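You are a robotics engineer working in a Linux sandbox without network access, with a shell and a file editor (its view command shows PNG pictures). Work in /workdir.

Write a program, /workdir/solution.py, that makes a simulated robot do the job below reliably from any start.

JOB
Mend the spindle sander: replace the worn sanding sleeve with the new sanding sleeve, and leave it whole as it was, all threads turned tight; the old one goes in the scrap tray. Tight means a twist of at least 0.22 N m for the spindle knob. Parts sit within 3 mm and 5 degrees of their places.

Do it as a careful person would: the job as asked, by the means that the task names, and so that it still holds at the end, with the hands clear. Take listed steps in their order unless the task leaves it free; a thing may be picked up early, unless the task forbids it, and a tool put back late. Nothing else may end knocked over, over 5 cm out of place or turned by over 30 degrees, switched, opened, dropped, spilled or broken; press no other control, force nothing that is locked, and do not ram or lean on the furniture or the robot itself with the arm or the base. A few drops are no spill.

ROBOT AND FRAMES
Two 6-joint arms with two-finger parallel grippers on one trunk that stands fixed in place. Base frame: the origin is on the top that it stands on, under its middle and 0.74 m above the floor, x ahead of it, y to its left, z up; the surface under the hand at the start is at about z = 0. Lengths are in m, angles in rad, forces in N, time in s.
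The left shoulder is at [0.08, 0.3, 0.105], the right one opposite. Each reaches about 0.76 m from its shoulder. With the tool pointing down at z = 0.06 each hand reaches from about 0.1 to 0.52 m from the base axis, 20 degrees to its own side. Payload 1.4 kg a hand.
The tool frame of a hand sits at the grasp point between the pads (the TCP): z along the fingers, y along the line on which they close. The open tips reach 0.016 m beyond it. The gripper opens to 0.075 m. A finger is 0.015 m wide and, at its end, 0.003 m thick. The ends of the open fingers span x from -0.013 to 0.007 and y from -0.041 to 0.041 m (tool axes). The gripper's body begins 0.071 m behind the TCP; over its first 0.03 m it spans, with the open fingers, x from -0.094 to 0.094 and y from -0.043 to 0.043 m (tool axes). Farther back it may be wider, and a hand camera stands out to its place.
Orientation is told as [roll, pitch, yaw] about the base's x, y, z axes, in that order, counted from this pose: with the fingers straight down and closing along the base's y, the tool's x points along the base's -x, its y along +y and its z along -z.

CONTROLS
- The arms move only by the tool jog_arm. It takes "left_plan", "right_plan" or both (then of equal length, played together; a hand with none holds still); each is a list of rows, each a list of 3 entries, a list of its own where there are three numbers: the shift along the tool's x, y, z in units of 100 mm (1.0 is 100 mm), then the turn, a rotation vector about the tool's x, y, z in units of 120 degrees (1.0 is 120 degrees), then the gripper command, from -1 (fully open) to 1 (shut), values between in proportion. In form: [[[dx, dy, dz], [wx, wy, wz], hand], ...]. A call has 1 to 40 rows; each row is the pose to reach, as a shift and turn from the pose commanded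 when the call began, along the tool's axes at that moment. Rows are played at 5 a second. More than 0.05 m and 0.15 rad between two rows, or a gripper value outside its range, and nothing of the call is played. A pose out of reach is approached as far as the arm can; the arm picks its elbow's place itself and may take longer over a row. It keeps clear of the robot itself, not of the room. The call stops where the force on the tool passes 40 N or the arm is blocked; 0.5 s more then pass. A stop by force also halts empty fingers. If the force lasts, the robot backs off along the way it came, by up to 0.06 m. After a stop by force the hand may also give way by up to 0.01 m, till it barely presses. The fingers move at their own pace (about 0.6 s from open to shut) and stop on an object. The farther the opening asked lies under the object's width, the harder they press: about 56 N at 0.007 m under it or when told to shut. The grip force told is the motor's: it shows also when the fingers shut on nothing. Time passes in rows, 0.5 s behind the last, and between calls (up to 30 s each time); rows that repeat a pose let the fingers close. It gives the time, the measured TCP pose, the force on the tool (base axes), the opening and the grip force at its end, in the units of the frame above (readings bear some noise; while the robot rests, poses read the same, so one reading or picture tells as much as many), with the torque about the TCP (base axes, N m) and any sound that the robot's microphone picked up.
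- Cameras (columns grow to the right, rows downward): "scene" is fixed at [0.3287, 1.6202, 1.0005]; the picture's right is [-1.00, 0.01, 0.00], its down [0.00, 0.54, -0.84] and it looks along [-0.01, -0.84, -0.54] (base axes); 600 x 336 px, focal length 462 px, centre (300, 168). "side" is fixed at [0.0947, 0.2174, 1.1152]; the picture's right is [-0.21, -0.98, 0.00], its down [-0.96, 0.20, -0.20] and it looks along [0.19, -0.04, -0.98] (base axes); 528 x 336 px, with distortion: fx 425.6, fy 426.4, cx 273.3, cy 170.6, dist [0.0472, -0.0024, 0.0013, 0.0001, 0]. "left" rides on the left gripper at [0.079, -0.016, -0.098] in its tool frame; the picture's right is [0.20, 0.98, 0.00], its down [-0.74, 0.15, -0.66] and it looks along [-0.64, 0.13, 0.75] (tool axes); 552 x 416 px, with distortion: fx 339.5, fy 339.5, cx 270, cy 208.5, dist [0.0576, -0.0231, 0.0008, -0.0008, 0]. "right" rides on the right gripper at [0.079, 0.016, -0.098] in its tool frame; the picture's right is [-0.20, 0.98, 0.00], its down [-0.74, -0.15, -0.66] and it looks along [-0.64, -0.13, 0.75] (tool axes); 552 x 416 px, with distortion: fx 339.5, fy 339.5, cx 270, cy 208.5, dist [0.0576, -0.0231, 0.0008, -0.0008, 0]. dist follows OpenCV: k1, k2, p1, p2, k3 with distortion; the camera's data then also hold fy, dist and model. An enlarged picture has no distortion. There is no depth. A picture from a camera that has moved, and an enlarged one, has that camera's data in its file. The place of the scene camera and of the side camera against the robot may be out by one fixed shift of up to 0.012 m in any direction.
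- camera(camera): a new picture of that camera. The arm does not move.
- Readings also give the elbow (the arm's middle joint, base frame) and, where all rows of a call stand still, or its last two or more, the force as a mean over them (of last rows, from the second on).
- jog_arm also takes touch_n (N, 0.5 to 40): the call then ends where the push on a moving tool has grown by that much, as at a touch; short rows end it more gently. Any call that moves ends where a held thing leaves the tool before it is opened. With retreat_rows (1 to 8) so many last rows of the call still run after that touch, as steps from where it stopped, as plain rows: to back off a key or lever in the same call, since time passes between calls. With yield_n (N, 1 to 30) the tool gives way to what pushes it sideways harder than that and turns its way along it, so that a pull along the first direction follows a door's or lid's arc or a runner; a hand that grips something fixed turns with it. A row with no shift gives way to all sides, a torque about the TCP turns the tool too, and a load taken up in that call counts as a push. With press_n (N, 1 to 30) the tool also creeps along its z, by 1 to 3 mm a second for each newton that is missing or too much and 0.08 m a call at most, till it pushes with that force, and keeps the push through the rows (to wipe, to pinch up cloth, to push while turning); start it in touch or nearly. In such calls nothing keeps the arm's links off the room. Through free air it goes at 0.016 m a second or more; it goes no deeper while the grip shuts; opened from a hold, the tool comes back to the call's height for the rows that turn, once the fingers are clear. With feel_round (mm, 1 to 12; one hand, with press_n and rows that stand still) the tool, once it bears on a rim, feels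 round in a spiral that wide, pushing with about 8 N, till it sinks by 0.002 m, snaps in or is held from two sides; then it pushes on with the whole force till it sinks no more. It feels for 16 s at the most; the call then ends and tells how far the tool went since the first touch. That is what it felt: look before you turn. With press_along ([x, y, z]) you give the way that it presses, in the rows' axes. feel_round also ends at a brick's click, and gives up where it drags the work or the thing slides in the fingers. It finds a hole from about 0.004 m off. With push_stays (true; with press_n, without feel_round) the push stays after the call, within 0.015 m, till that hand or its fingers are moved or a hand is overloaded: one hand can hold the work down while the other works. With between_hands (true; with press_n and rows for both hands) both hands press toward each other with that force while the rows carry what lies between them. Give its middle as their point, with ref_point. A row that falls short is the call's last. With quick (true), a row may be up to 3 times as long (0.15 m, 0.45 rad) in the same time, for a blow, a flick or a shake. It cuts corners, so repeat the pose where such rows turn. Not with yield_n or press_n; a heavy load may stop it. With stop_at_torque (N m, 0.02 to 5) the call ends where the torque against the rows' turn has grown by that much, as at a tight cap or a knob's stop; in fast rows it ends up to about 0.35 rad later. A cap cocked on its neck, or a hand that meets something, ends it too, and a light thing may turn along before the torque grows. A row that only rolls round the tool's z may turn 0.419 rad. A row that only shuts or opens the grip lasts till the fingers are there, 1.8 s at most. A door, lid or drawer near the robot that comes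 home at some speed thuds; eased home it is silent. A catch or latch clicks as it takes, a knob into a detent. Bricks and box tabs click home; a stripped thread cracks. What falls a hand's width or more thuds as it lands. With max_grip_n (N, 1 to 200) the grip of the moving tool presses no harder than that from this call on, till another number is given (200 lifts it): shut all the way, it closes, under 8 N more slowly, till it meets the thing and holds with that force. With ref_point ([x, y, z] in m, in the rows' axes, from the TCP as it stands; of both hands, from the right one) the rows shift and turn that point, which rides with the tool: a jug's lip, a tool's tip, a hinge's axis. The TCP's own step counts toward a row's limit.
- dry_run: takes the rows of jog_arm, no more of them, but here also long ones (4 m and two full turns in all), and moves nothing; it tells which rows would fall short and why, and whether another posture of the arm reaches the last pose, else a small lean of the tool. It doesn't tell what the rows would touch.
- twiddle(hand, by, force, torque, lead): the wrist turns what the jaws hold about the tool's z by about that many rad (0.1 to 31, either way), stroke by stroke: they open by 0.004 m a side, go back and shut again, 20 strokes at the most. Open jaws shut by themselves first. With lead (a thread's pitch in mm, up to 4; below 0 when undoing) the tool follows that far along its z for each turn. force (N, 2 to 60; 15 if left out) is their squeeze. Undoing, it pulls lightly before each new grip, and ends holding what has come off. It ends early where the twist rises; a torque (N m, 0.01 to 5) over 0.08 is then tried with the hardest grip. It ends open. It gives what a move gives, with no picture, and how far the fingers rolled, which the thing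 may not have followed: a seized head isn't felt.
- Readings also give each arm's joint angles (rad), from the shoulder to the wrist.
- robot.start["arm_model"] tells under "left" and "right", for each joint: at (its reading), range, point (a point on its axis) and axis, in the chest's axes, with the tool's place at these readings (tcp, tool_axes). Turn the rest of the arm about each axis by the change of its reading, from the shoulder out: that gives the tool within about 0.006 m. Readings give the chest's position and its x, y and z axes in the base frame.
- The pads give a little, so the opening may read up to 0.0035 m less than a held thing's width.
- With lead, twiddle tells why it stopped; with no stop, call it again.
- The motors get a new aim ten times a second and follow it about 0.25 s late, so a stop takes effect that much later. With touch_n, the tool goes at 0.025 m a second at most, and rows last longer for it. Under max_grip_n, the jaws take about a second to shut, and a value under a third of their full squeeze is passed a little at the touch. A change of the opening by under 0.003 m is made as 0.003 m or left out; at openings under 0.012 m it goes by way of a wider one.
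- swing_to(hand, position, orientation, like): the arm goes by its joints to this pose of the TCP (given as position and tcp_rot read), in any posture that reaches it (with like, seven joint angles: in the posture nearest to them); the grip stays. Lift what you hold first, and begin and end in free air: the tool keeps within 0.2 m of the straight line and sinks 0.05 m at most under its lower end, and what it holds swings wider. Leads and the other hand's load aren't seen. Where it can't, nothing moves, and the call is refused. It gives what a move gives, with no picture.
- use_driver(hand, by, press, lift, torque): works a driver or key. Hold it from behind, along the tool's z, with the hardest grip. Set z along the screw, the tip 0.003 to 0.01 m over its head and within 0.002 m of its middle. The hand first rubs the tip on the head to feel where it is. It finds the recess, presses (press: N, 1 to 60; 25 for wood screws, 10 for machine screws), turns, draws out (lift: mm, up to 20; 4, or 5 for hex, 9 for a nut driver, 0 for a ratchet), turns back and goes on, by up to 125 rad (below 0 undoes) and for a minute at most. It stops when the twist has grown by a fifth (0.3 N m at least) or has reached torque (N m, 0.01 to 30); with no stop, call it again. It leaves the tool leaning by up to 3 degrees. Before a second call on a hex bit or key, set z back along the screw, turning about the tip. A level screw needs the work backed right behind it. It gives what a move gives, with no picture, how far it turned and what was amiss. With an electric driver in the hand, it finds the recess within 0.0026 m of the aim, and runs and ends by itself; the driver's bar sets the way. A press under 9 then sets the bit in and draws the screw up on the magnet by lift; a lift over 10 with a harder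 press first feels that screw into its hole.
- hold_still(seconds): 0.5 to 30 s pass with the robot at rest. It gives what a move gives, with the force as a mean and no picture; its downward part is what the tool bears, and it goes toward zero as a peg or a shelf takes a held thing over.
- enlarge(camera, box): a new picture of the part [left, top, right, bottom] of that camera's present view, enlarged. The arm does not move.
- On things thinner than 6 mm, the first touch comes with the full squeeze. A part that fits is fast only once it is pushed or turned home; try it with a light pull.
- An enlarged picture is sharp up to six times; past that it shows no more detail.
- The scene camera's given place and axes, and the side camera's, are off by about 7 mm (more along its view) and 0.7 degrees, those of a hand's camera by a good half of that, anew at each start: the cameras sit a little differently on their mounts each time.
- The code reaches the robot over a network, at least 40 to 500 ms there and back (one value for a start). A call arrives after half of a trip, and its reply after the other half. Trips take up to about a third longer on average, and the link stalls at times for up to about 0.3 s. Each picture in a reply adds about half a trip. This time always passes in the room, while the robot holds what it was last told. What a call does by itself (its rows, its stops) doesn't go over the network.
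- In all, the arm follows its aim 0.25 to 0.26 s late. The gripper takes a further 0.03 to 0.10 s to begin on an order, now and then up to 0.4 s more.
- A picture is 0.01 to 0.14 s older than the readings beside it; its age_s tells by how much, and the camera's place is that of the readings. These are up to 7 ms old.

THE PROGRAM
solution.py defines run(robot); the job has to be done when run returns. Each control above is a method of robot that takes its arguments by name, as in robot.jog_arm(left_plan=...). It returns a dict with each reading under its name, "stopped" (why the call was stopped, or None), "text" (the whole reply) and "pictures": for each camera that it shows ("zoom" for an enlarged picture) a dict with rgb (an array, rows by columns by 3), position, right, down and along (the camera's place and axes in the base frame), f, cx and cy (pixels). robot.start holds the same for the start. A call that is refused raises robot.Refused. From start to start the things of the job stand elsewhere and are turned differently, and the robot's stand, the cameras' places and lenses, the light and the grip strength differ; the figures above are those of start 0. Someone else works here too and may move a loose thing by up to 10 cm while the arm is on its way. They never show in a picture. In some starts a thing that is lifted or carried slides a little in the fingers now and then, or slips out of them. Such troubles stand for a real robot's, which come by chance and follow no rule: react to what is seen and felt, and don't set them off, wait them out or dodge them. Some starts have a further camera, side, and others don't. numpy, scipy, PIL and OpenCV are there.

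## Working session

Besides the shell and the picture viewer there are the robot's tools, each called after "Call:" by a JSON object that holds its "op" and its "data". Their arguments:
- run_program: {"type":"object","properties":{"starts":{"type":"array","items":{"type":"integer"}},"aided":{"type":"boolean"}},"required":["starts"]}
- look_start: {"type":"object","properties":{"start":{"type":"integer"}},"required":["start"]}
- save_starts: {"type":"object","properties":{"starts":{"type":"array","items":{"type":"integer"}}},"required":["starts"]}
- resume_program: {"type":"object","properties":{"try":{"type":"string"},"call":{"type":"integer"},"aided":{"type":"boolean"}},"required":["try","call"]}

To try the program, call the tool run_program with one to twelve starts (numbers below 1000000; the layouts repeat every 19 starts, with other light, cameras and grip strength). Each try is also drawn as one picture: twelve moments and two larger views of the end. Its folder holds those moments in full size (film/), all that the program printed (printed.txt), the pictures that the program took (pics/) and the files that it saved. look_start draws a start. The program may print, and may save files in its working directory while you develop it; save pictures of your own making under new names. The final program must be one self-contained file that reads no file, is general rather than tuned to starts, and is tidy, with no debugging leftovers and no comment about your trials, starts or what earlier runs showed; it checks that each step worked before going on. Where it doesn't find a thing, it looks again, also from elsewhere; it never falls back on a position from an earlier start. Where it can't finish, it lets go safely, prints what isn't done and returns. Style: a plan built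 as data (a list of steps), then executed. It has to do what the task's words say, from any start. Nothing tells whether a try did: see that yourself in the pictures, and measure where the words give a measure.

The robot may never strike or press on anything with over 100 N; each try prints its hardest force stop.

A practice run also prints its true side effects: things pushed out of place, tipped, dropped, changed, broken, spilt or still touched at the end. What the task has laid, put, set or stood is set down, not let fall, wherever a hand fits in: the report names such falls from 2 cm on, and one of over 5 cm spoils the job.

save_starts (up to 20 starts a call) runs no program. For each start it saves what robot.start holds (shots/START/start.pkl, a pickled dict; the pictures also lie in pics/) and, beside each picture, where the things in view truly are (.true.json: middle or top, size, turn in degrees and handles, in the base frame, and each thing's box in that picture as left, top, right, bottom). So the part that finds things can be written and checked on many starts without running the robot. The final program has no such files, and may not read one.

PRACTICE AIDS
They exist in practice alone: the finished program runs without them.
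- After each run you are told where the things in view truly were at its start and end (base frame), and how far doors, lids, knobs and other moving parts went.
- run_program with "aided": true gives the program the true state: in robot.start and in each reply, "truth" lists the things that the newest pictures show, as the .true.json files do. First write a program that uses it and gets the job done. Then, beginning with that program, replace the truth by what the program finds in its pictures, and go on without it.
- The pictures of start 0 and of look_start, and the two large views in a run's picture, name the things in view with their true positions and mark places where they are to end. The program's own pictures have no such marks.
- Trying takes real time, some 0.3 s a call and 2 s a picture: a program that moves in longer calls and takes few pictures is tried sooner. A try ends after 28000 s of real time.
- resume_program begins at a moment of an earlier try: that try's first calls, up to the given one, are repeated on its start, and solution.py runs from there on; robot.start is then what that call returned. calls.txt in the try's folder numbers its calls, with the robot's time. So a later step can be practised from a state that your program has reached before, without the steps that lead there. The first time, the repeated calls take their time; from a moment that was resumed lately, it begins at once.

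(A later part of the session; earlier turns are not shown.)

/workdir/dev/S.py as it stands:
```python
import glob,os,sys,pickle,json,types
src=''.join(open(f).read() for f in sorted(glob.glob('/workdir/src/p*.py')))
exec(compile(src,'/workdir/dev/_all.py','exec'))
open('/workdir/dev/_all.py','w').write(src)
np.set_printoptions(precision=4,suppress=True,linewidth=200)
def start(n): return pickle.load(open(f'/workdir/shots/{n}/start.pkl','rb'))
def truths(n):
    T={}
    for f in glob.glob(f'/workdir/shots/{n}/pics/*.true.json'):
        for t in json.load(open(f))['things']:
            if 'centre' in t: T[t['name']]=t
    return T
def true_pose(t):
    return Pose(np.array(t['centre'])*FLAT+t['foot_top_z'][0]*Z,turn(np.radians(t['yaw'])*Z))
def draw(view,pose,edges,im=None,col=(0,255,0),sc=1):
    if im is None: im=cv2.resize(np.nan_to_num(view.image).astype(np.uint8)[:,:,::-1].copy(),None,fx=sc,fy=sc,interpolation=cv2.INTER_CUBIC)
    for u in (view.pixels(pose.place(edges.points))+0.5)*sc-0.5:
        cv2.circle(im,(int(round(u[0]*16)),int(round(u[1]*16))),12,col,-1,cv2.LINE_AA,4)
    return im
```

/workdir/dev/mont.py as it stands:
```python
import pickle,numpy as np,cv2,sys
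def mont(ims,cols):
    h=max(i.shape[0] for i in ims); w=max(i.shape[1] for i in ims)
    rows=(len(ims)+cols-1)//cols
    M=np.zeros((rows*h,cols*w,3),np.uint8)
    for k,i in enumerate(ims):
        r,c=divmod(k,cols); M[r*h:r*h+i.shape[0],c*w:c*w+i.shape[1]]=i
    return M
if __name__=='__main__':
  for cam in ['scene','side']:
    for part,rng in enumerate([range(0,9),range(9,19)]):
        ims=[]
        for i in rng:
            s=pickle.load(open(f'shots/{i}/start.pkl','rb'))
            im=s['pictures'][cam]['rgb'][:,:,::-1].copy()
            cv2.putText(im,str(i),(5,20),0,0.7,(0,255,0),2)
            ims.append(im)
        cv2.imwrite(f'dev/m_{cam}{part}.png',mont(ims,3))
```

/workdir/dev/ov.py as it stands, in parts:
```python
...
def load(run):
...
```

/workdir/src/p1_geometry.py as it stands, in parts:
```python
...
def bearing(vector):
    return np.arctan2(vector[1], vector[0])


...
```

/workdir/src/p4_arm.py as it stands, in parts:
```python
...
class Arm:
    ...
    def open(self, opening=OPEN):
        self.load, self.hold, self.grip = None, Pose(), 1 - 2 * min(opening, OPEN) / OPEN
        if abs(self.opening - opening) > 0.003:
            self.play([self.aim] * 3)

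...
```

Call:
{"op": "run_program", "data": {"starts": [1,4,2,3], "aided": true}}

```text
start 1: the program ran to its end; ended at 465 s after 282 calls; force stops 0; side effects: none; picture: runs/021_start1/film.png
truly, at the start (base frame, m): new sanding sleeve middle [0.363, -0.229, 0.025], turned 152.0 degrees; spindle washer middle [0.27, -0.035, 0.061], turned -90.0 degrees; spindle knob middle [0.27, -0.035, 0.077], turned -90.0 degrees; worn sanding sleeve middle [0.27, -0.035, 0.033], turned -90.0 degrees; scrap tray top [0.354, 0.269, 0.004], turned -108.0 degrees; scrap tray middle [0.354, 0.269, 0.02], turned -108.0 degrees; wide sanding sleeve middle [0.36, -0.375, 0.025], turned -90.0 degrees; maple shelf bracket middle [0.698, 0.383, 0.01], turned -82.0 degrees; cherry shelf bracket middle [0.694, -0.465, 0.01], turned -104.0 degrees; spindle sander leaflet middle [0.669, -0.039, 0.133], turned -84.0 degrees
truly, at the end (base frame, m): sanding drum middle [0.27, -0.035, 0.033], turned -91.0 degrees; new sanding sleeve middle [0.363, -0.229, 0.025], turned 152.0 degrees; spindle washer middle [0.303, -0.136, 0.016], turned -105.0 degrees; spindle knob middle [0.239, -0.136, 0.028], turned -166.0 degrees; worn sanding sleeve middle [0.354, 0.269, 0.029], turned -29.0 degrees; scrap tray top [0.354, 0.269, 0.004], turned -108.0 degrees; scrap tray middle [0.354, 0.269, 0.02], turned -108.0 degrees; wide sanding sleeve middle [0.36, -0.375, 0.025], turned -90.0 degrees; maple shelf bracket middle [0.698, 0.383, 0.01], turned -82.0 degrees; spindle sander leaflet middle [0.669, -0.039, 0.133], turned -84.0 degrees
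 [220] plan worn sleeve left grip [ 0.  0. 34.] tilt 23 from [267.1 -36.3   8. ] roll -0.00 to [344.1 271.9   4. ] roll 0.10
   [224] sight left n 101 [1.7 0.4 0.3] [ 0.16 -0.19 -0.06]
   [224] spindle worn sleeve share 0.82 n 102 at [267.4 -36.6   8. ] tilt 0.0 err [ 0.2 -0.3  0.3] truetilt 0 z [0.008, 0.059]
   [224] search worn sleeve nothing
   [233] lower left -0.4 lag [0.1 0.3 1.9] miss [ 0.1 -0.3  0.4]
   [234] sight left n 116 [ 1.6 -1.3 -0.4] [-0.   -0.13 -0.17]
   [234] spindle worn sleeve share 0.50 n 70 at [267.5 -36.6   8. ] tilt 0.1 err [ 0.3 -0.4  0.3] truetilt 0 z [0.008, 0.059]
put the worn sleeve in the scrap tray: the worn sleeve is not where it should be
   [244] sight right n 235 [-1.4  0.1 -0. ] [-0.01 -0.19 -0.04]
   [244] spindle worn sleeve share 0.67 n 96 at [267.4 -35.7   7.1] tilt 0.1 err [ 0.3  0.5 -0.6] truetilt 0 z [0.008, 0.059]
   [244] search worn sleeve share 0.41 n 28 at [ 279.1 -165.3   35.2] tilt 89.9 err [  37.2 -128.7    2.2] truetilt 0 z [0.008, 0.059]
   [248] search scrap tray share 0.81 n 79 at [342.5 270.6   2.1] tilt 1.5 err [-3.9  1.3  2.1] truetilt 0 z [0.0, 0.04]
   [250] plan worn sleeve left grip [ 0.  0. 34.] tilt 0 from [267.4 -35.7   7.1] roll -0.06 to [342.5 270.6   4. ] roll 0.09
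   [253] sight left n 154 [-0.9  0.8 -0.2] [0.03 0.14 0.46]
   [253] spindle worn sleeve share 0.74 n 104 at [267.6 -36.8   7.4] tilt 0.1 err [ 0.4 -0.5 -0.3] truetilt 0 z [0.008, 0.059]
   [253] search worn sleeve nothing
   [261] lower left 0.1 lag [-0.8 -0.4  1.1] miss [-0.5  0.3 -0.1]
   [262] sight left n 136 [ 0.6 -0.6  0.8] [ 0.05 -0.15 -0.14]
   [262] spindle worn sleeve share 0.70 n 98 at [267.5 -36.6   8. ] tilt 0.1 err [ 0.3 -0.3  0.3] truetilt 0 z [0.008, 0.059]
   [264] closed left on worn sleeve 0.0429
   [268] search scrap tray share 0.68 n 44 at [340.9 271.9   3.1] tilt 0.2 err [-5.9  3.   3.1] truetilt 0 z [0.0, 0.04]
   [270] hold [ 0.3  0.2 33.7] worn sleeve share 0.74 n 62 at [341.8 271.2  85.7] tilt 0.6 err [-1.7  2.2 -3. ] truetilt 0 z [0.088, 0.139]
   [277] lower left 9.0 lag [1.  0.1 7. ] miss [-1.   0.1 -9. ]
   [281] search worn sleeve share 0.26 n 18 at [335.  250.9  26.8] tilt 90.0 err [-14.2   7.1  -2.2] truetilt 0 z [0.004, 0.055]
put the worn sleeve in the scrap tray: the worn sleeve is not where it should be
Not done: put the worn sleeve in the scrap tray; put the new sleeve on the drum; put the washer back; put the knob back; tighten the knob; take the hands away
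calls 283 pictures 44 cpu 14

start 4: the program ran to its end; ended at 97 s after 52 calls; force stops 0; side effects: none; picture: runs/021_start4/film.png
truly, at the start (base frame, m): new sanding sleeve middle [0.295, -0.033, 0.025], turned -154.0 degrees; spindle washer middle [0.27, 0.165, 0.061], turned -90.0 degrees; spindle knob middle [0.27, 0.165, 0.077], turned -90.0 degrees; worn sanding sleeve middle [0.27, 0.165, 0.033], turned -90.0 degrees; scrap tray top [0.195, 0.511, 0.004], turned -81.0 degrees; wide sanding sleeve middle [0.36, -0.175, 0.025], turned -90.0 degrees; spindle sander leaflet middle [0.617, 0.12, 0.133], turned -69.0 degrees; cherry shelf bracket middle [0.694, -0.265, 0.01], turned -104.0 degrees; scrap tray middle [0.195, 0.511, 0.02], turned -81.0 degrees; maple shelf bracket middle [0.698, 0.583, 0.01], turned -82.0 degrees
truly, at the end (base frame, m): new sanding sleeve middle [0.295, -0.033, 0.025], turned -154.0 degrees; spindle washer middle [0.27, 0.165, 0.061], turned -90.0 degrees; spindle knob middle [0.27, 0.165, 0.077], turned -90.0 degrees; worn sanding sleeve middle [0.27, 0.165, 0.033], turned -90.0 degrees; scrap tray top [0.195, 0.511, 0.004], turned -81.0 degrees; wide sanding sleeve middle [0.36, -0.175, 0.025], turned -90.0 degrees; spindle sander leaflet middle [0.617, 0.12, 0.133], turned -69.0 degrees; scrap tray middle [0.195, 0.511, 0.02], turned -81.0 degrees; pull backplate middle [0.309, -0.75, 0.026], turned -90.0 degrees; hardware board middle [0.335, -0.75, 0.014], turned -90.0 degrees; drawer pull middle [0.425, -0.75, 0.031], turned -90.0 degrees
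   [5] search sander share 0.55 n 155 at [289.4 153.5   1.2] tilt 0.6 
   [5] search sander share 0.59 n 165 at [274.4 170.   -2.7] tilt 0.1 
   [8] search sander share 0.90 n 227 at [277.4 165.    2.8] tilt 2.5 
Done: find the sander
   [11] search sander share 0.87 n 209 at [272.2 175.4   7.7] tilt 1.9 
   [11] sight right n 20 [-4.2 -1.8 -1. ] [-1.    1.67 -3.52]
   [13] sight right n 131 [ 0.4 -1.   0.6] [ 0.09 -0.05  0.44]
   [15] sight right n 211 [-0.2  0.6 -2.8] [-0.56 -0.55 -0.19]
   [17] sight right n 190 [-0.1  1.  -0.3] [ 0.18  0.11 -0.  ]
   [20] search sander share 0.88 n 220 at [277.5 164.5   2. ] tilt 2.4 
   [20] sight left n 21 [ 4.1  4.3 -1.5] [-1.63  1.76  0.37]
   [22] sight left n 173 [-1.8 -0.7  0.5] [-0.04 -0.09  0.14]
   [24] sight left n 197 [ 1.5  0.1 -2.3] [-0.77  0.09 -0.78]
   [26] sight left n 194 [ 1.2 -1.4  1.7] [ 0.26 -0.22  0.49]
Done: calibrate the hands on its plate
   [29] search scrap tray share 0.75 n 81 at [216.4 498.2   0.6] tilt 0.3 err [ -7.  -16.9   0.6] truetilt 0 z [0.0, 0.04]
   [29] search scrap tray share 0.90 n 97 at [200.1 513.1  -1.6] tilt 0.7 err [-23.3  -2.   -1.6] truetilt 0 z [0.0, 0.04]
   [32] search scrap tray share 0.63 n 59 at [208.1 515.    2.3] tilt 0.9 err [-15.4  -0.3   2.3] truetilt 0 z [0.0, 0.04]
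Done: find the scrap tray
   [35] search new sleeve share 0.89 n 128 at [315.6 -46.2  -0.4] tilt 0.1 err [ 25.2 -12.1  -0.1] truetilt 0 z [0.0, 0.051]
   [35] search new sleeve share 0.26 n 38 at [253.5 196.6  15. ] tilt 0.2 err [-36.9 230.7  15.3] truetilt 0 z [0.0, 0.051]
   [38] sight right n 97 [-0.4 -1.9  1.9] [ 0.5   0.07 -0.06]
   [38] search new sleeve share 0.89 n 126 at [290.5 -33.2  -0.8] tilt 0.0 err [ 0.2  0.9 -0.5] truetilt 0 z [0.0, 0.051]
Done: find the new sleeve
unscrew the knob: the left arm does not reach
   [48] sight left n 211 [-1.7  2.2 -1.9] [ 0.39 -0.11 -0.07]
   [48] spindle knob share 0.98 n 65 at [276.8 164.8  62.5] tilt 0.0 err [-0.6 -0.3 -1.3] truetilt 0 z [0.063, 0.091]
   [48] search knob share 0.43 n 29 at [339.4 209.9  29.8] tilt 90.0 err [ 53.8  34.5 -47.2] truetilt 0 z [0.063, 0.091]
unscrew the knob: the left arm does not reach
Not done: unscrew the knob; lay the knob aside; lay the washer aside; put the worn sleeve in the scrap tray; put the new sleeve on the drum; put the washer back; put the knob back; tighten the knob; take the hands away
calls 53 pictures 18 cpu 11

start 2: the program ran to its end; ended at 134 s after 88 calls; force stops 0; side effects: none; picture: runs/021_start2/film.png
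truly, at the start (base frame, m): new sanding sleeve middle [0.147, -0.217, 0.025], turned -80.0 degrees; spindle washer middle [0.27, -0.035, 0.061], turned -90.0 degrees; spindle knob middle [0.27, -0.035, 0.077], turned -90.0 degrees; worn sanding sleeve middle [0.27, -0.035, 0.033], turned -90.0 degrees; scrap tray top [0.252, 0.318, 0.004], turned -117.0 degrees; wide sanding sleeve middle [0.36, -0.375, 0.025], turned -90.0 degrees; scrap tray middle [0.252, 0.318, 0.02], turned -117.0 degrees; spindle sander leaflet middle [0.632, -0.112, 0.133], turned -104.0 degrees; maple shelf bracket middle [0.698, 0.383, 0.01], turned -82.0 degrees; cherry shelf bracket middle [0.694, -0.465, 0.01], turned -104.0 degrees
truly, at the end (base frame, m): new sanding sleeve middle [0.147, -0.217, 0.025], turned -80.0 degrees; spindle washer middle [0.27, -0.035, 0.061], turned -90.0 degrees; spindle knob middle [0.27, -0.035, 0.077], turned -90.0 degrees; worn sanding sleeve middle [0.27, -0.035, 0.033], turned -90.0 degrees; scrap tray top [0.252, 0.318, 0.004], turned -117.0 degrees; scrap tray middle [0.252, 0.318, 0.02], turned -117.0 degrees; wide sanding sleeve middle [0.36, -0.375, 0.025], turned -90.0 degrees
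 0.19 n 18 at [225.7 -33.3  13.6] tilt 0.1 err [ 70.7 197.6  13.9] truetilt 0 z [0.0, 0.051]
   [54] search new sleeve share 0.13 n 18 at [ 561.  -223.    -0.4] tilt 0.1 err [406.    7.9  -0.1] truetilt 0 z [0.0, 0.051]
   [57] search new sleeve share 0.00 n 24 at [ 352.1 -431.3   -0.5] tilt 0.1 err [ 197.1 -200.4   -0.2] truetilt 0 z [0.0, 0.051]
   [60] search new sleeve share 0.00 n 11 at [ 183.3 -572.8   -0.1] tilt 0.0 err [  28.3 -341.9    0.2] truetilt 0 z [0.0, 0.051]
find the new sleeve: the new sleeve is nowhere to be seen
   [63] search new sleeve share 0.73 n 104 at [ 138.8 -203.6   -0.5] tilt 0.2 err [-16.2  27.4  -0.2] truetilt 0 z [0.0, 0.051]
   [63] search new sleeve share 0.82 n 116 at [ 147.9 -215.6   -0. ] tilt 0.3 err [-7.1 15.4  0.3] truetilt 0 z [0.0, 0.051]
   [66] sight left n 177 [-0.4 -0.2 -0. ] [ 0.06  0.14 -0.01]
   [66] spindle new sleeve share 0.25 n 36 at [272.1 -44.9   6.8] tilt 0.1 err [117.1 186.    7.1] truetilt 0 z [0.0, 0.051]
   [66] search new sleeve share 0.23 n 30 at [277.1 -16.5  35.5] tilt 90.0 err [ 97.3 219.5  10.5] truetilt 0 z [0.0, 0.051]
   [69] search new sleeve share 0.00 n 25 at [520.   85.9   0.1] tilt 0.1 err [365.  316.8   0.4] truetilt 0 z [0.0, 0.051]
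   [72] search new sleeve share 0.00 n 21 at [253.7 381.3  22.7] tilt 89.9 err [ 75.9 623.2  -2.4] truetilt 0 z [0.0, 0.051]
   [75] search new sleeve share 0.00 n 41 at [289.  568.2  21.8] tilt 89.4 err [109.4 805.1  -3. ] truetilt 0 z [0.0, 0.051]
   [79] sight right n 195 [-0.1  0.   0. ] [ 0.   -0.01  0.04]
   [79] spindle new sleeve share 0.00 n 32 at [272.1 -45.   10.2] tilt 0.1 err [117.  185.9  10.5] truetilt 0 z [0.0, 0.051]
   [79] search new sleeve share 0.20 n 28 at [247.6 -93.3  37.7] tilt 89.9 err [ 91.6 162.9  12.7] truetilt 0 z [0.0, 0.051]
   [82] search new sleeve share 0.15 n 13 at [293.3 -94.9  35.3] tilt 89.9 err [115.9 147.9  10.3] truetilt 0 z [0.0, 0.051]
   [85] search new sleeve share 0.00 n 44 at [ 371.3 -354.6   22.1] tilt 89.7 err [216.4 -98.4  -3. ] truetilt 0 z [0.0, 0.051]
   [88] search new sleeve share 0.00 n 13 at [ 146.6 -584.9   20.4] tilt 90.0 err [  16.9 -352.9   -4.6] truetilt 0 z [0.0, 0.051]
find the new sleeve: the new sleeve is nowhere to be seen
Not done: find the new sleeve; unscrew the knob; lay the knob aside; lay the washer aside; put the worn sleeve in the scrap tray; put the new sleeve on the drum; put the washer back; put the knob back; tighten the knob; take the hands away
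calls 89 pictures 34 cpu 26

start 3: the program ran to its end; ended at 132 s after 81 calls; force stops 0; side effects: none; picture: runs/021_start3/film.png
truly, at the start (base frame, m): new sanding sleeve middle [0.465, -0.195, 0.025], turned 97.0 degrees; spindle washer middle [0.27, -0.035, 0.061], turned -90.0 degrees; spindle knob middle [0.27, -0.035, 0.077], turned -90.0 degrees; worn sanding sleeve middle [0.27, -0.035, 0.033], turned -90.0 degrees; scrap tray top [0.446, 0.243, 0.004], turned -85.0 degrees; scrap tray middle [0.446, 0.243, 0.02], turned -85.0 degrees; wide sanding sleeve middle [0.36, -0.375, 0.025], turned -90.0 degrees; maple shelf bracket middle [0.698, 0.383, 0.01], turned -82.0 degrees; cherry shelf bracket middle [0.694, -0.465, 0.01], turned -104.0 degrees; spindle sander leaflet middle [0.696, 0.041, 0.133], turned -90.0 degrees
truly, at the end (base frame, m): new sanding sleeve middle [0.465, -0.195, 0.025], turned 97.0 degrees; spindle washer middle [0.27, -0.035, 0.061], turned -90.0 degrees; spindle knob middle [0.27, -0.035, 0.078], turned -85.0 degrees; worn sanding sleeve middle [0.27, -0.035, 0.033], turned -90.0 degrees; scrap tray top [0.446, 0.243, 0.004], turned -85.0 degrees; scrap tray middle [0.446, 0.243, 0.02], turned -85.0 degrees; wide sanding sleeve middle [0.36, -0.375, 0.025], turned -90.0 degrees; spindle sander leaflet middle [0.696, 0.041, 0.133], turned -90.0 degrees
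 scrap tray share 0.44 n 48 at [454.9 264.   -0.3] tilt 0.1 err [10.  21.8 -0.3] truetilt 0 z [0.0, 0.04]
   [29] search scrap tray share 0.81 n 87 at [445.1 252.3   1.6] tilt 0.0 err [ 0.2 10.2  1.6] truetilt 0 z [0.0, 0.04]
   [32] search scrap tray share 0.84 n 82 at [440.9 243.8   2.7] tilt 1.0 err [-3.6  1.7  2.7] truetilt 0 z [0.0, 0.04]
Done: find the scrap tray
   [35] search new sleeve share 0.42 n 60 at [947.3 167.   -0.2] tilt 0.1 err [475.4 362.4   0.1] truetilt 0 z [0.0, 0.051]
   [35] search new sleeve share 0.81 n 116 at [ 466.2 -185.4   -0.2] tilt 0.3 err [-5.9 10.1  0.1] truetilt 0 z [0.0, 0.051]
   [38] search new sleeve share 0.94 n 134 at [ 470.  -197.5   -1.1] tilt 0.4 err [-2.1 -2.  -0.8] truetilt 0 z [0.0, 0.051]
Done: find the new sleeve
   [42] sight right n 145 [ 1.2 -0.6  0.3] [ 0.05 -0.14  0.15]
   [42] spindle knob share 0.77 n 48 at [273.7 -38.6  62.5] tilt 0.0 err [-0.3  0.5 -1.2] truetilt 0 z [0.063, 0.091]
   [48] lower left -0.7 lag [0.5 0.4 1.5] miss [-0.1 -0.4  0.7]
   [50] closed right on knob 0.031
   [51] stroke roll 1.56 torque -0.08 z 0.0860 w 0.031
   [53] comes off False
   [56] sight right n 141 [-0.9  0.5 -0.1] [ 0.08 -0.04  0.28]
   [56] spindle knob share 0.28 n 20 at [274.3 -39.4  61.3] tilt 0.0 err [ 0.3 -0.4 -2.5] truetilt 0 z [0.063, 0.091]
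unscrew the knob: the knob is not seen on the spindle
   [61] sight right n 188 [-0.3 -0.6 -0.6] [-0.18  0.15 -0.31]
   [61] spindle knob share 0.97 n 60 at [273.8 -39.1  62.4] tilt 0.0 err [-0.2 -0.1 -1.3] truetilt 0 z [0.063, 0.091]
   [61] search knob share 0.39 n 24 at [337.6   9.7  28.9] tilt 90.0 err [ 52.7  41.2 -48.1] truetilt 0 z [0.063, 0.091]
   [65] sight right n 146 [0.4 0.8 0.7] [-0.03 -0.1   0.27]
   [65] spindle knob share 0.86 n 54 at [273.6 -38.5  63.1] tilt 0.0 err [-0.4  0.5 -0.6] truetilt 0 z [0.063, 0.091]
   [71] lower left -0.2 lag [0.1 0.3 2.3] miss [0.1 0.2 0.2]
   [73] closed right on knob 0.031
   [74] stroke roll 1.56 torque -0.09 z 0.0864 w 0.031
   [76] comes off False
   [79] sight right n 137 [-0.  -0.9 -0.3] [0.01 0.04 0.05]
   [79] spindle knob share 0.26 n 19 at [274.3 -39.3  62. ] tilt 0.0 err [ 0.3 -0.3 -2.8] truetilt 0 z [0.064, 0.092]
unscrew the knob: the knob is not seen on the spindle
Not done: unscrew the knob; lay the knob aside; lay the washer aside; put the worn sleeve in the scrap tray; put the new sleeve on the drum; put the washer back; put the knob back; tighten the knob; take the hands away
calls 82 pictures 22 cpu 11
```

```bash
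cd /workdir; for r in runs/021_*; do stat -c '%y %n' $r/solution.py $r/log.pkl; done; sed -n '/comes off True/,$p' runs/021_start1/printed.txt | head -70; cd dev; python ov.py 021_start3 "name=='knob'" 400
```

```text
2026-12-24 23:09:55.541154844 +0000 runs/021_start1/solution.py
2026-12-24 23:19:53.720402636 +0000 runs/021_start1/log.pkl
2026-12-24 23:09:54.524377363 +0000 runs/021_start2/solution.py
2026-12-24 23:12:45.952384593 +0000 runs/021_start2/log.pkl
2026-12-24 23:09:55.817547071 +0000 runs/021_start3/solution.py
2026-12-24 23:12:41.540384407 +0000 runs/021_start3/log.pkl
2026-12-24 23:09:55.035476672 +0000 runs/021_start4/solution.py
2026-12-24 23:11:39.456381789 +0000 runs/021_start4/log.pkl
   [142] comes off True
Done: unscrew the knob
   [146] sight right n 166 [-0.7  0.2 -0.1] [-0.06  0.09 -0.16]
   [146] hold [ 0.8  0.1 20.6] knob share 0.79 n 28 at [ 234.1 -136.5   84.6] tilt 0.1 err [-0.5 -0.8 -0.1] truetilt 0 z [0.084, 0.112]
   [153] lower left 11.8 lag [ 0.9 -0.1  9.8] miss [ -0.1  -0.1 -11.8]
   [157] sight right n 156 [ 0.5  0.6 -0.1] [ 0.01 -0.06  0.1 ]
   [157] search knob share 0.70 n 43 at [ 236.7 -138.1   15.3] tilt 0.1 err [-0.9 -0.4  0.6] truetilt 0 z [0.014, 0.042]
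Done: lay the knob aside
   [170] plan washer right grip [ 0.  0. 13.] tilt 0 from [267.1 -36.3  59. ] roll -0.09 to [ 301.6 -135.8   14. ] roll -0.06
   [173] sight right n 177 [-0.3 -0.  -0.2] [-0.21  0.09 -0.08]
   [173] spindle washer share 0.63 n 56 at [266.8 -36.5  59. ] tilt 0.0 err [-0.3 -0.3  0.1] truetilt 0 z [0.059, 0.063]
   [173] search washer nothing
   [178] lower left 0.7 lag [-1.2 -2.2  0.4] miss [ 0.9  1.1 -0.7]
   [179] sight right n 147 [ 0.3 -1.  -0. ] [-0.09 -0.12 -0.06]
   [179] spindle washer share 0.63 n 56 at [266.8 -36.5  59. ] tilt 0.0 err [-0.3 -0.2  0.1] truetilt 0 z [0.059, 0.063]
   [181] closed right on washer 0.0451
   [185] sight right n 91 [1.  1.9 1.1] [0.32 0.14 0.21]
   [185] hold [ 0.7 -0.  12.5] washer share 0.89 n 62 at [ 302.7 -133.9   87.4] tilt 0.5 err [ 0.2 -0.1 -0.5] truetilt 0 z [0.087, 0.092]
   [192] lower left 14.3 lag [ 1.1  0.3 12.3] miss [ -0.5  -0.3 -14.3]
   [196] sight right n 107 [ 0.9 -0.9 -0.3] [ 0.17  0.03 -0.24]
   [196] search washer share 0.82 n 73 at [ 302.1 -136.4   13.8] tilt 0.0 err [ 0.5  0.3 -0.1] truetilt 0 z [0.014, 0.018]
Done: lay the washer aside
   [220] plan worn sleeve left grip [ 0.  0. 34.] tilt 23 from [267.1 -36.3   8. ] roll -0.00 to [344.1 271.9   4. ] roll 0.10
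   [224] sight left n 101 [1.7 0.4 0.3] [ 0.16 -0.19 -0.06]
   [224] spindle worn sleeve share 0.82 n 102 at [267.4 -36.6   8. ] tilt 0.0 err [ 0.2 -0.3  0.3] truetilt 0 z [0.008, 0.059]
   [224] search worn sleeve nothing
   [233] lower left -0.4 lag [0.1 0.3 1.9] miss [ 0.1 -0.3  0.4]
   [234] sight left n 116 [ 1.6 -1.3 -0.4] [-0.   -0.13 -0.17]
   [234] spindle worn sleeve share 0.50 n 70 at [267.5 -36.6   8. ] tilt 0.1 err [ 0.3 -0.4  0.3] truetilt 0 z [0.008, 0.059]
put the worn sleeve in the scrap tray: the worn sleeve is not where it should be
   [244] sight right n 235 [-1.4  0.1 -0. ] [-0.01 -0.19 -0.04]
   [244] spindle worn sleeve share 0.67 n 96 at [267.4 -35.7   7.1] tilt 0.1 err [ 0.3  0.5 -0.6] truetilt 0 z [0.008, 0.059]
   [244] search worn sleeve share 0.41 n 28 at [ 279.1 -165.3   35.2] tilt 89.9 err [  37.2 -128.7    2.2] truetilt 0 z [0.008, 0.059]
   [248] search scrap tray share 0.81 n 79 at [342.5 270.6   2.1] tilt 1.5 err [-3.9  1.3  2.1] truetilt 0 z [0.0, 0.04]
   [250] plan worn sleeve left grip [ 0.  0. 34.] tilt 0 from [267.4 -35.7   7.1] roll -0.06 to [342.5 270.6   4. ] roll 0.09
   [253] sight left n 154 [-0.9  0.8 -0.2] [0.03 0.14 0.46]
   [253] spindle worn sleeve share 0.74 n 104 at [267.6 -36.8   7.4] tilt 0.1 err [ 0.4 -0.5 -0.3] truetilt 0 z [0.008, 0.059]
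   [253] search worn sleeve nothing
   [261] lower left 0.1 lag [-0.8 -0.4  1.1] miss [-0.5  0.3 -0.1]
   [262] sight left n 136 [ 0.6 -0.6  0.8] [ 0.05 -0.15 -0.14]
   [262] spindle worn sleeve share 0.70 n 98 at [267.5 -36.6   8. ] tilt 0.1 err [ 0.3 -0.3  0.3] truetilt 0 z [0.008, 0.059]
   [264] closed left on worn sleeve 0.0429
   [268] search scrap tray share 0.68 n 44 at [340.9 271.9   3.1] tilt 0.2 err [-5.9  3.   3.1] truetilt 0 z [0.0, 0.04]
   [270] hold [ 0.3  0.2 33.7] worn sleeve share 0.74 n 62 at [341.8 271.2  85.7] tilt 0.6 err [-1.7  2.2 -3. ] truetilt 0 z [0.088, 0.139]
   [277] lower left 9.0 lag [1.  0.1 7. ] miss [-1.   0.1 -9. ]
   [281] search worn sleeve share 0.26 n 18 at [335.  250.9  26.8] tilt 90.0 err [-14.2   7.1  -2.2] truetilt 0 z [0.004, 0.055]
put the worn sleeve in the scrap tray: the worn sleeve is not where it should be
Not done: put the worn sleeve in the scrap tray; put the new sleeve on the drum; put the washer back; put the knob back; tighten the knob; take the hands away
calls 283 pictures 44 cpu 14
```

View /workdir/dev/v.png

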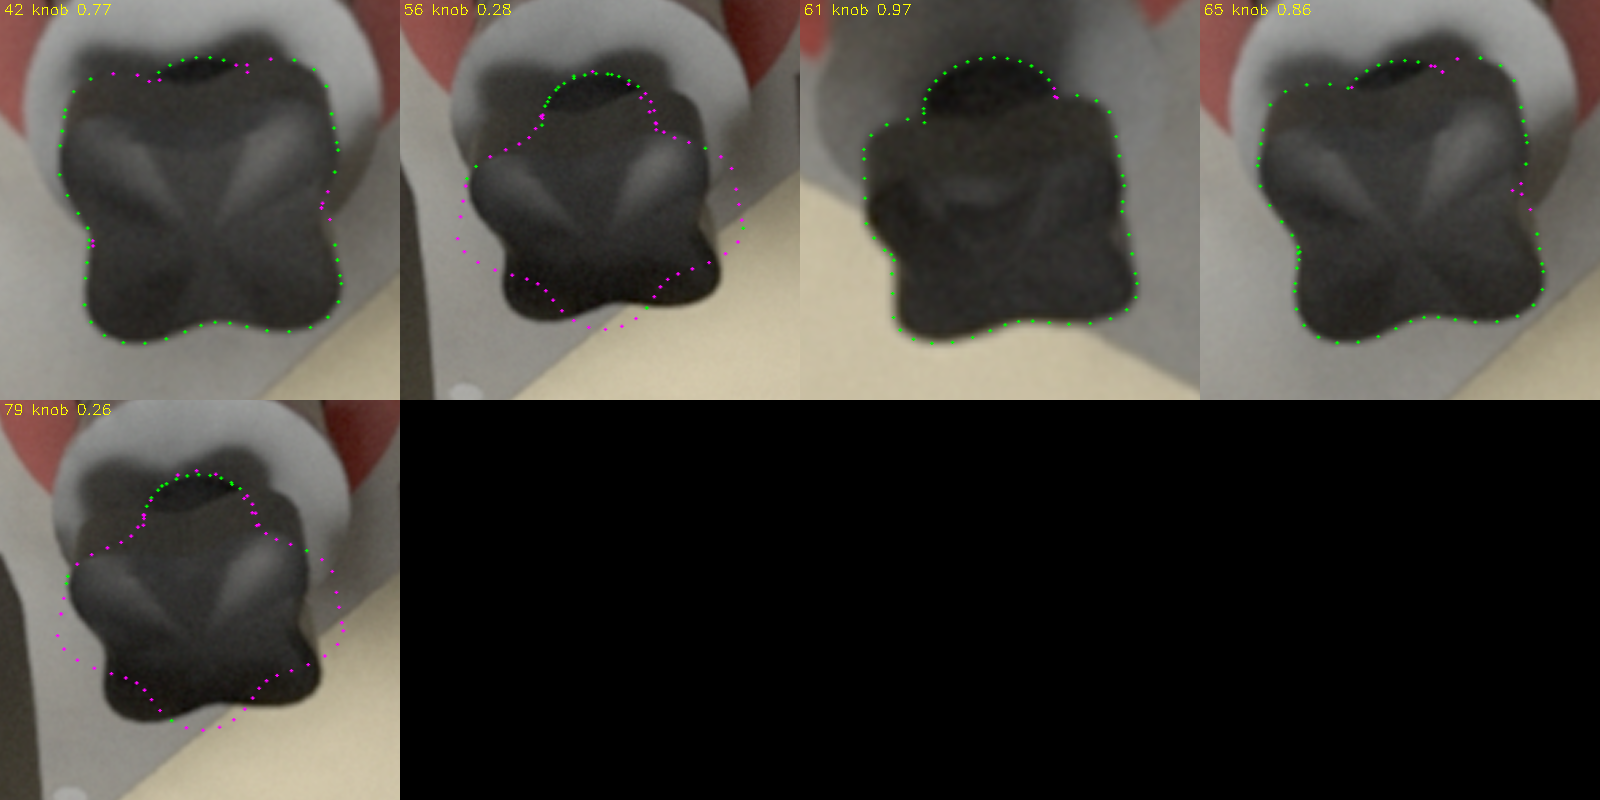

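```bash
cd /workdir/dev; python - <<'E'
from S import *
F=pickle.load(open('/workdir/runs/021_start3/fits.pkl','rb'))
for f in F:
    if f[0] in (56,79): print(f[0],f[1],f[4],np.degrees(bearing(f[5][:,0])).round(),f[6],f[7])
L=pickle.load(open('/workdir/runs/021_start1/log.pkl','rb'))
for i in list(range(158,171))+list(range(197,221)): print(i,L[i][0],L[i][2]['text'][:330].replace('\n',' | '))
E
python ov.py 021_start1 "name=='worn sleeve' and n>200" 300
```

```text
56 knob [ 0.2736 -0.0397  0.0685] -0.0 0.16901408450704225 12
56 knob [ 0.2743 -0.0394  0.0613] -1.0 0.2777777777777778 20
56 knob [ 0.2734 -0.0397  0.0681] 32.0 0.140625 9
56 knob [ 0.2736 -0.0386  0.0632] 51.0 0 54
56 knob [ 0.2738 -0.0387  0.0694] 51.0 0 16
56 knob [ 0.2736 -0.0386  0.0632] 51.0 0 54
79 knob [ 0.274  -0.0397  0.069 ] 1.0 0.17647058823529413 12
79 knob [ 0.2743 -0.0393  0.062 ] -3.0 0.2602739726027397 19
79 knob [ 0.2735 -0.0393  0.0682] 31.0 0 8
79 knob [ 0.2737 -0.0386  0.0638] 51.0 0 54
79 knob [ 0.2737 -0.0386  0.0686] 51.0 0 20
79 knob [ 0.2736 -0.0386  0.0638] 51.0 0 54
158 dry_run left hand would fall short: row 5, 6, 7, 8, 9, 10 (row 5: the arm would meet the other arm; short by 0.092 m and 0.227 rad; no clear posture reaches the last pose from here)
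159 dry_run left hand would fall short: row 5, 6, 7, 8, 9, 10 (row 5: the arm would meet the other arm; short by 0.083 m and 0.175 rad; no clear posture reaches the last pose from here)
160 dry_run left hand would fall short: row 5, 6, 7, 8, 9, 10 (row 5: the arm would meet the other arm; short by 0.101 m and 0.297 rad; no clear posture reaches the last pose from here)
161 dry_run left hand would fall short: row 5, 6, 7, 8, 9, 10 (row 5: the arm would meet the other arm; short by 0.074 m and 0.105 rad; no clear posture reaches the last pose from here)
162 dry_run left hand would fall short: row 5, 6, 7, 8, 9, 10 (row 5: the arm would meet the other arm; short by 0.112 m and 0.367 rad; no clear posture reaches the last pose from here)
163 dry_run left hand would fall short: row 5, 6, 7, 8, 9, 10 (row 5: the arm would meet the other arm; short by 0.066 m and 0.07 rad; no clear posture reaches the last pose from here; it does with the tool turned by [-0.506, 0.122, -0.035] rad about the base axes)
164 dry_run left hand would fall short: row 5, 6, 7, 8, 9, 10 (row 5: the arm would meet the other arm; short by 0.058 m and 0.052 rad; no clear posture reaches the last pose from here; it does with the tool turned by [-0.524, -0.017, -0.017] rad about the base axes)
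165 dry_run left hand would fall short: row 5, 6, 7, 8, 9, 10 (row 5: the arm would meet the other arm; short by 0.053 m and 0.017 rad; no clear posture reaches the last pose from here; it does with the tool turned by [-0.454, 0.244, -0.035] rad about the base axes)
166 dry_run left hand would fall short: row 5, 6, 7, 8, 9, 10 (row 5: the arm would meet the other arm; short by 0.049 m and 0.017 rad; no clear posture reaches the last pose from here; it does with the tool turned by [-0.454, -0.279, 0.0] rad about the base axes)
167 dry_run left hand would fall short: row 5, 6, 7, 8, 9, 10 (row 5: the arm would meet the other arm; short by 0.048 m and 0.052 rad; no clear posture reaches the last pose from here; it does with the tool turned by [-0.367, -0.384, 0.017] rad about the base axes)
168 dry_run left hand would fall short: row 5, 6, 7, 8, 9, 10 (row 5: the arm would meet the other arm; short by 0.069 m and 0.105 rad; no clear posture reaches the last pose from here; it does with the tool turned by [-0.244, -0.454, 0.017] rad about the base axes)
169 dry_run every row is in reach
170 dry_run every row is in reach
197 dry_run left hand would fall short: row 4, 5, 6, 7, 8, 9, 10 (row 4: the arm would meet the other arm; short by 0.007 m and 0.017 rad; no clear posture reaches the last pose from here; it does with the tool turned by [-0.122, -0.506, 0.035] rad about the base axes)
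198 dry_run left hand would fall short: row 5, 6, 7, 8, 9, 10 (row 5: the arm would meet the other arm; short by 0.117 m and 0.227 rad; no clear posture reaches the last pose from here; it does with the tool turned by [-0.367, -0.384, 0.017] rad about the base axes)
199 dry_run left hand would fall short: row 4, 5, 6, 7, 8, 9, 10 (row 4: the arm would meet the other arm; short by 0.01 m and 0.035 rad; no clear posture reaches the last pose from here; it does with the tool turned by [-0.244, -0.454, 0.017] rad about the base axes)
200 dry_run left hand would fall short: row 5, 6, 7, 8, 9, 10 (row 5: the arm would meet the other arm; short by 0.108 m and 0.175 rad; no clear posture reaches the last pose from here; it does with the tool turned by [-0.244, -0.454, 0.017] rad about the base axes)
201 dry_run left hand would fall short: row 4, 5, 6, 7, 8, 9, 10 (row 4: the arm would meet the other arm; short by 0.01 m and 0.035 rad; no clear posture reaches the last pose from here; it does with the tool turned by [-0.175, -0.192, 0.0] rad about the base axes)
202 dry_run left hand would fall short: row 5, 6, 7, 8, 9, 10 (row 5: the arm would meet the other arm; short by 0.096 m and 0.105 rad; no clear posture reaches the last pose from here; it does with the tool turned by [-0.506, 0.122, -0.035] rad about the base axes)
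203 dry_run left hand would fall short: row 5, 6, 7, 8, 9, 10 (row 5: the arm would meet the other arm; short by 0.079 m and 0.052 rad; no clear posture reaches the last pose from here; it does with the tool turned by [-0.175, -0.192, 0.0] rad about the base axes)
204 dry_run left hand would fall short: row 5, 6, 7, 8, 9, 10 (row 5: the arm would meet the other arm; short by 0.058 m and 0.017 rad; no clear posture reaches the last pose from here; it does with the tool turned by [-0.122, -0.227, 0.017] rad about the base axes)
205 dry_run left hand would fall short: row 5, 6, 7, 8, 9, 10 (row 5: the arm would meet the other arm; short by 0.03 m and 0.017 rad; no clear posture reaches the last pose from here; it does with the tool turned by [-0.227, -0.14, 0.0] rad about the base axes)
206 dry_run left hand would fall short: row 5, 6, 7, 8, 9, 10 (row 5: the arm would meet the other arm; short by 0.022 m and 0.017 rad; no clear posture reaches the last pose from here; it does with the tool turned by [-0.175, -0.192, 0.0] rad about the base axes)
207 dry_run left hand would fall short: row 5, 6, 10 (row 5: the arm would meet the other arm; short by 0.01 m and 0.017 rad; no clear posture reaches the last pose from here; it does with the tool turned by [-0.122, -0.227, 0.017] rad about the base axes)
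208 dry_run every row is in reach
209 dry_run left hand would fall short: row 5, 6, 7, 8, 9, 10 (row 5: the arm would meet the other arm; short by 0.075 m and 0.192 rad; no clear posture reaches the last pose from here; it does with the tool turned by [-0.07, -0.244, 0.052] rad about the base axes)
210 dry_run left hand would fall short: row 5, 6, 7, 8, 9, 10 (row 5: the arm would meet the other arm; short by 0.072 m and 0.157 rad; no clear posture reaches the last pose from here; it does with the tool turned by [0.0, -0.262, 0.052] rad about the base axes)
211 dry_run left hand would fall short: row 5, 6, 7, 8, 9, 10 (row 5: the arm would meet the other arm; short by 0.07 m and 0.122 rad; no clear posture reaches the last pose from here; it does with the tool turned by [-0.122, -0.227, 0.017] rad about the base axes)
212 dry_run left hand would fall short: row 5, 6, 7, 8, 9, 10 (row 5: the arm would meet the other arm; short by 0.08 m and 0.279 rad; no clear posture reaches the last pose from here; it does with the tool turned by [0.0, -0.244, 0.07] rad about the base axes)
213 dry_run left hand would fall short: row 5, 6, 7, 8, 9, 10 (row 5: the arm would meet the other arm; short by 0.067 m and 0.087 rad; no clear posture reaches the last pose from here; it does with the tool turned by [-0.244, 0.052, -0.07] rad about the base axes)
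214 dry_run left hand would fall short: row 5, 6, 7, 8, 9, 10 (row 5: the arm would meet the other arm; short by 0.065 m and 0.052 rad; no clear posture reaches the last pose from here; it does with the tool turned by [-0.262, -0.017, -0.052] rad about the base axes)
215 dry_run left hand would fall short: row 5, 6, 7, 8, 9, 10 (row 5: the arm would meet the other arm; short by 0.062 m and 0.035 rad; no clear posture reaches the last pose from here; it does with the tool turned by [-0.244, -0.07, -0.052] rad about the base axes)
216 dry_run left hand would fall short: row 5, 6, 7, 8, 9, 10 (row 5: the arm would meet the other arm; short by 0.059 m and 0.035 rad; no clear posture reaches the last pose from here; it does with the tool turned by [-0.209, -0.14, -0.052] rad about the base axes)
217 dry_run left hand would fall short: row 5, 6, 7, 8, 9, 10 (row 5: the arm would meet the other arm; short by 0.054 m and 0.052 rad; no clear posture reaches the last pose from here; it does with the tool turned by [-0.175, -0.192, -0.052] rad about the base axes)
218 dry_run every row is in reach
219 dry_run every row is in reach
220 dry_run every row is in reach
```

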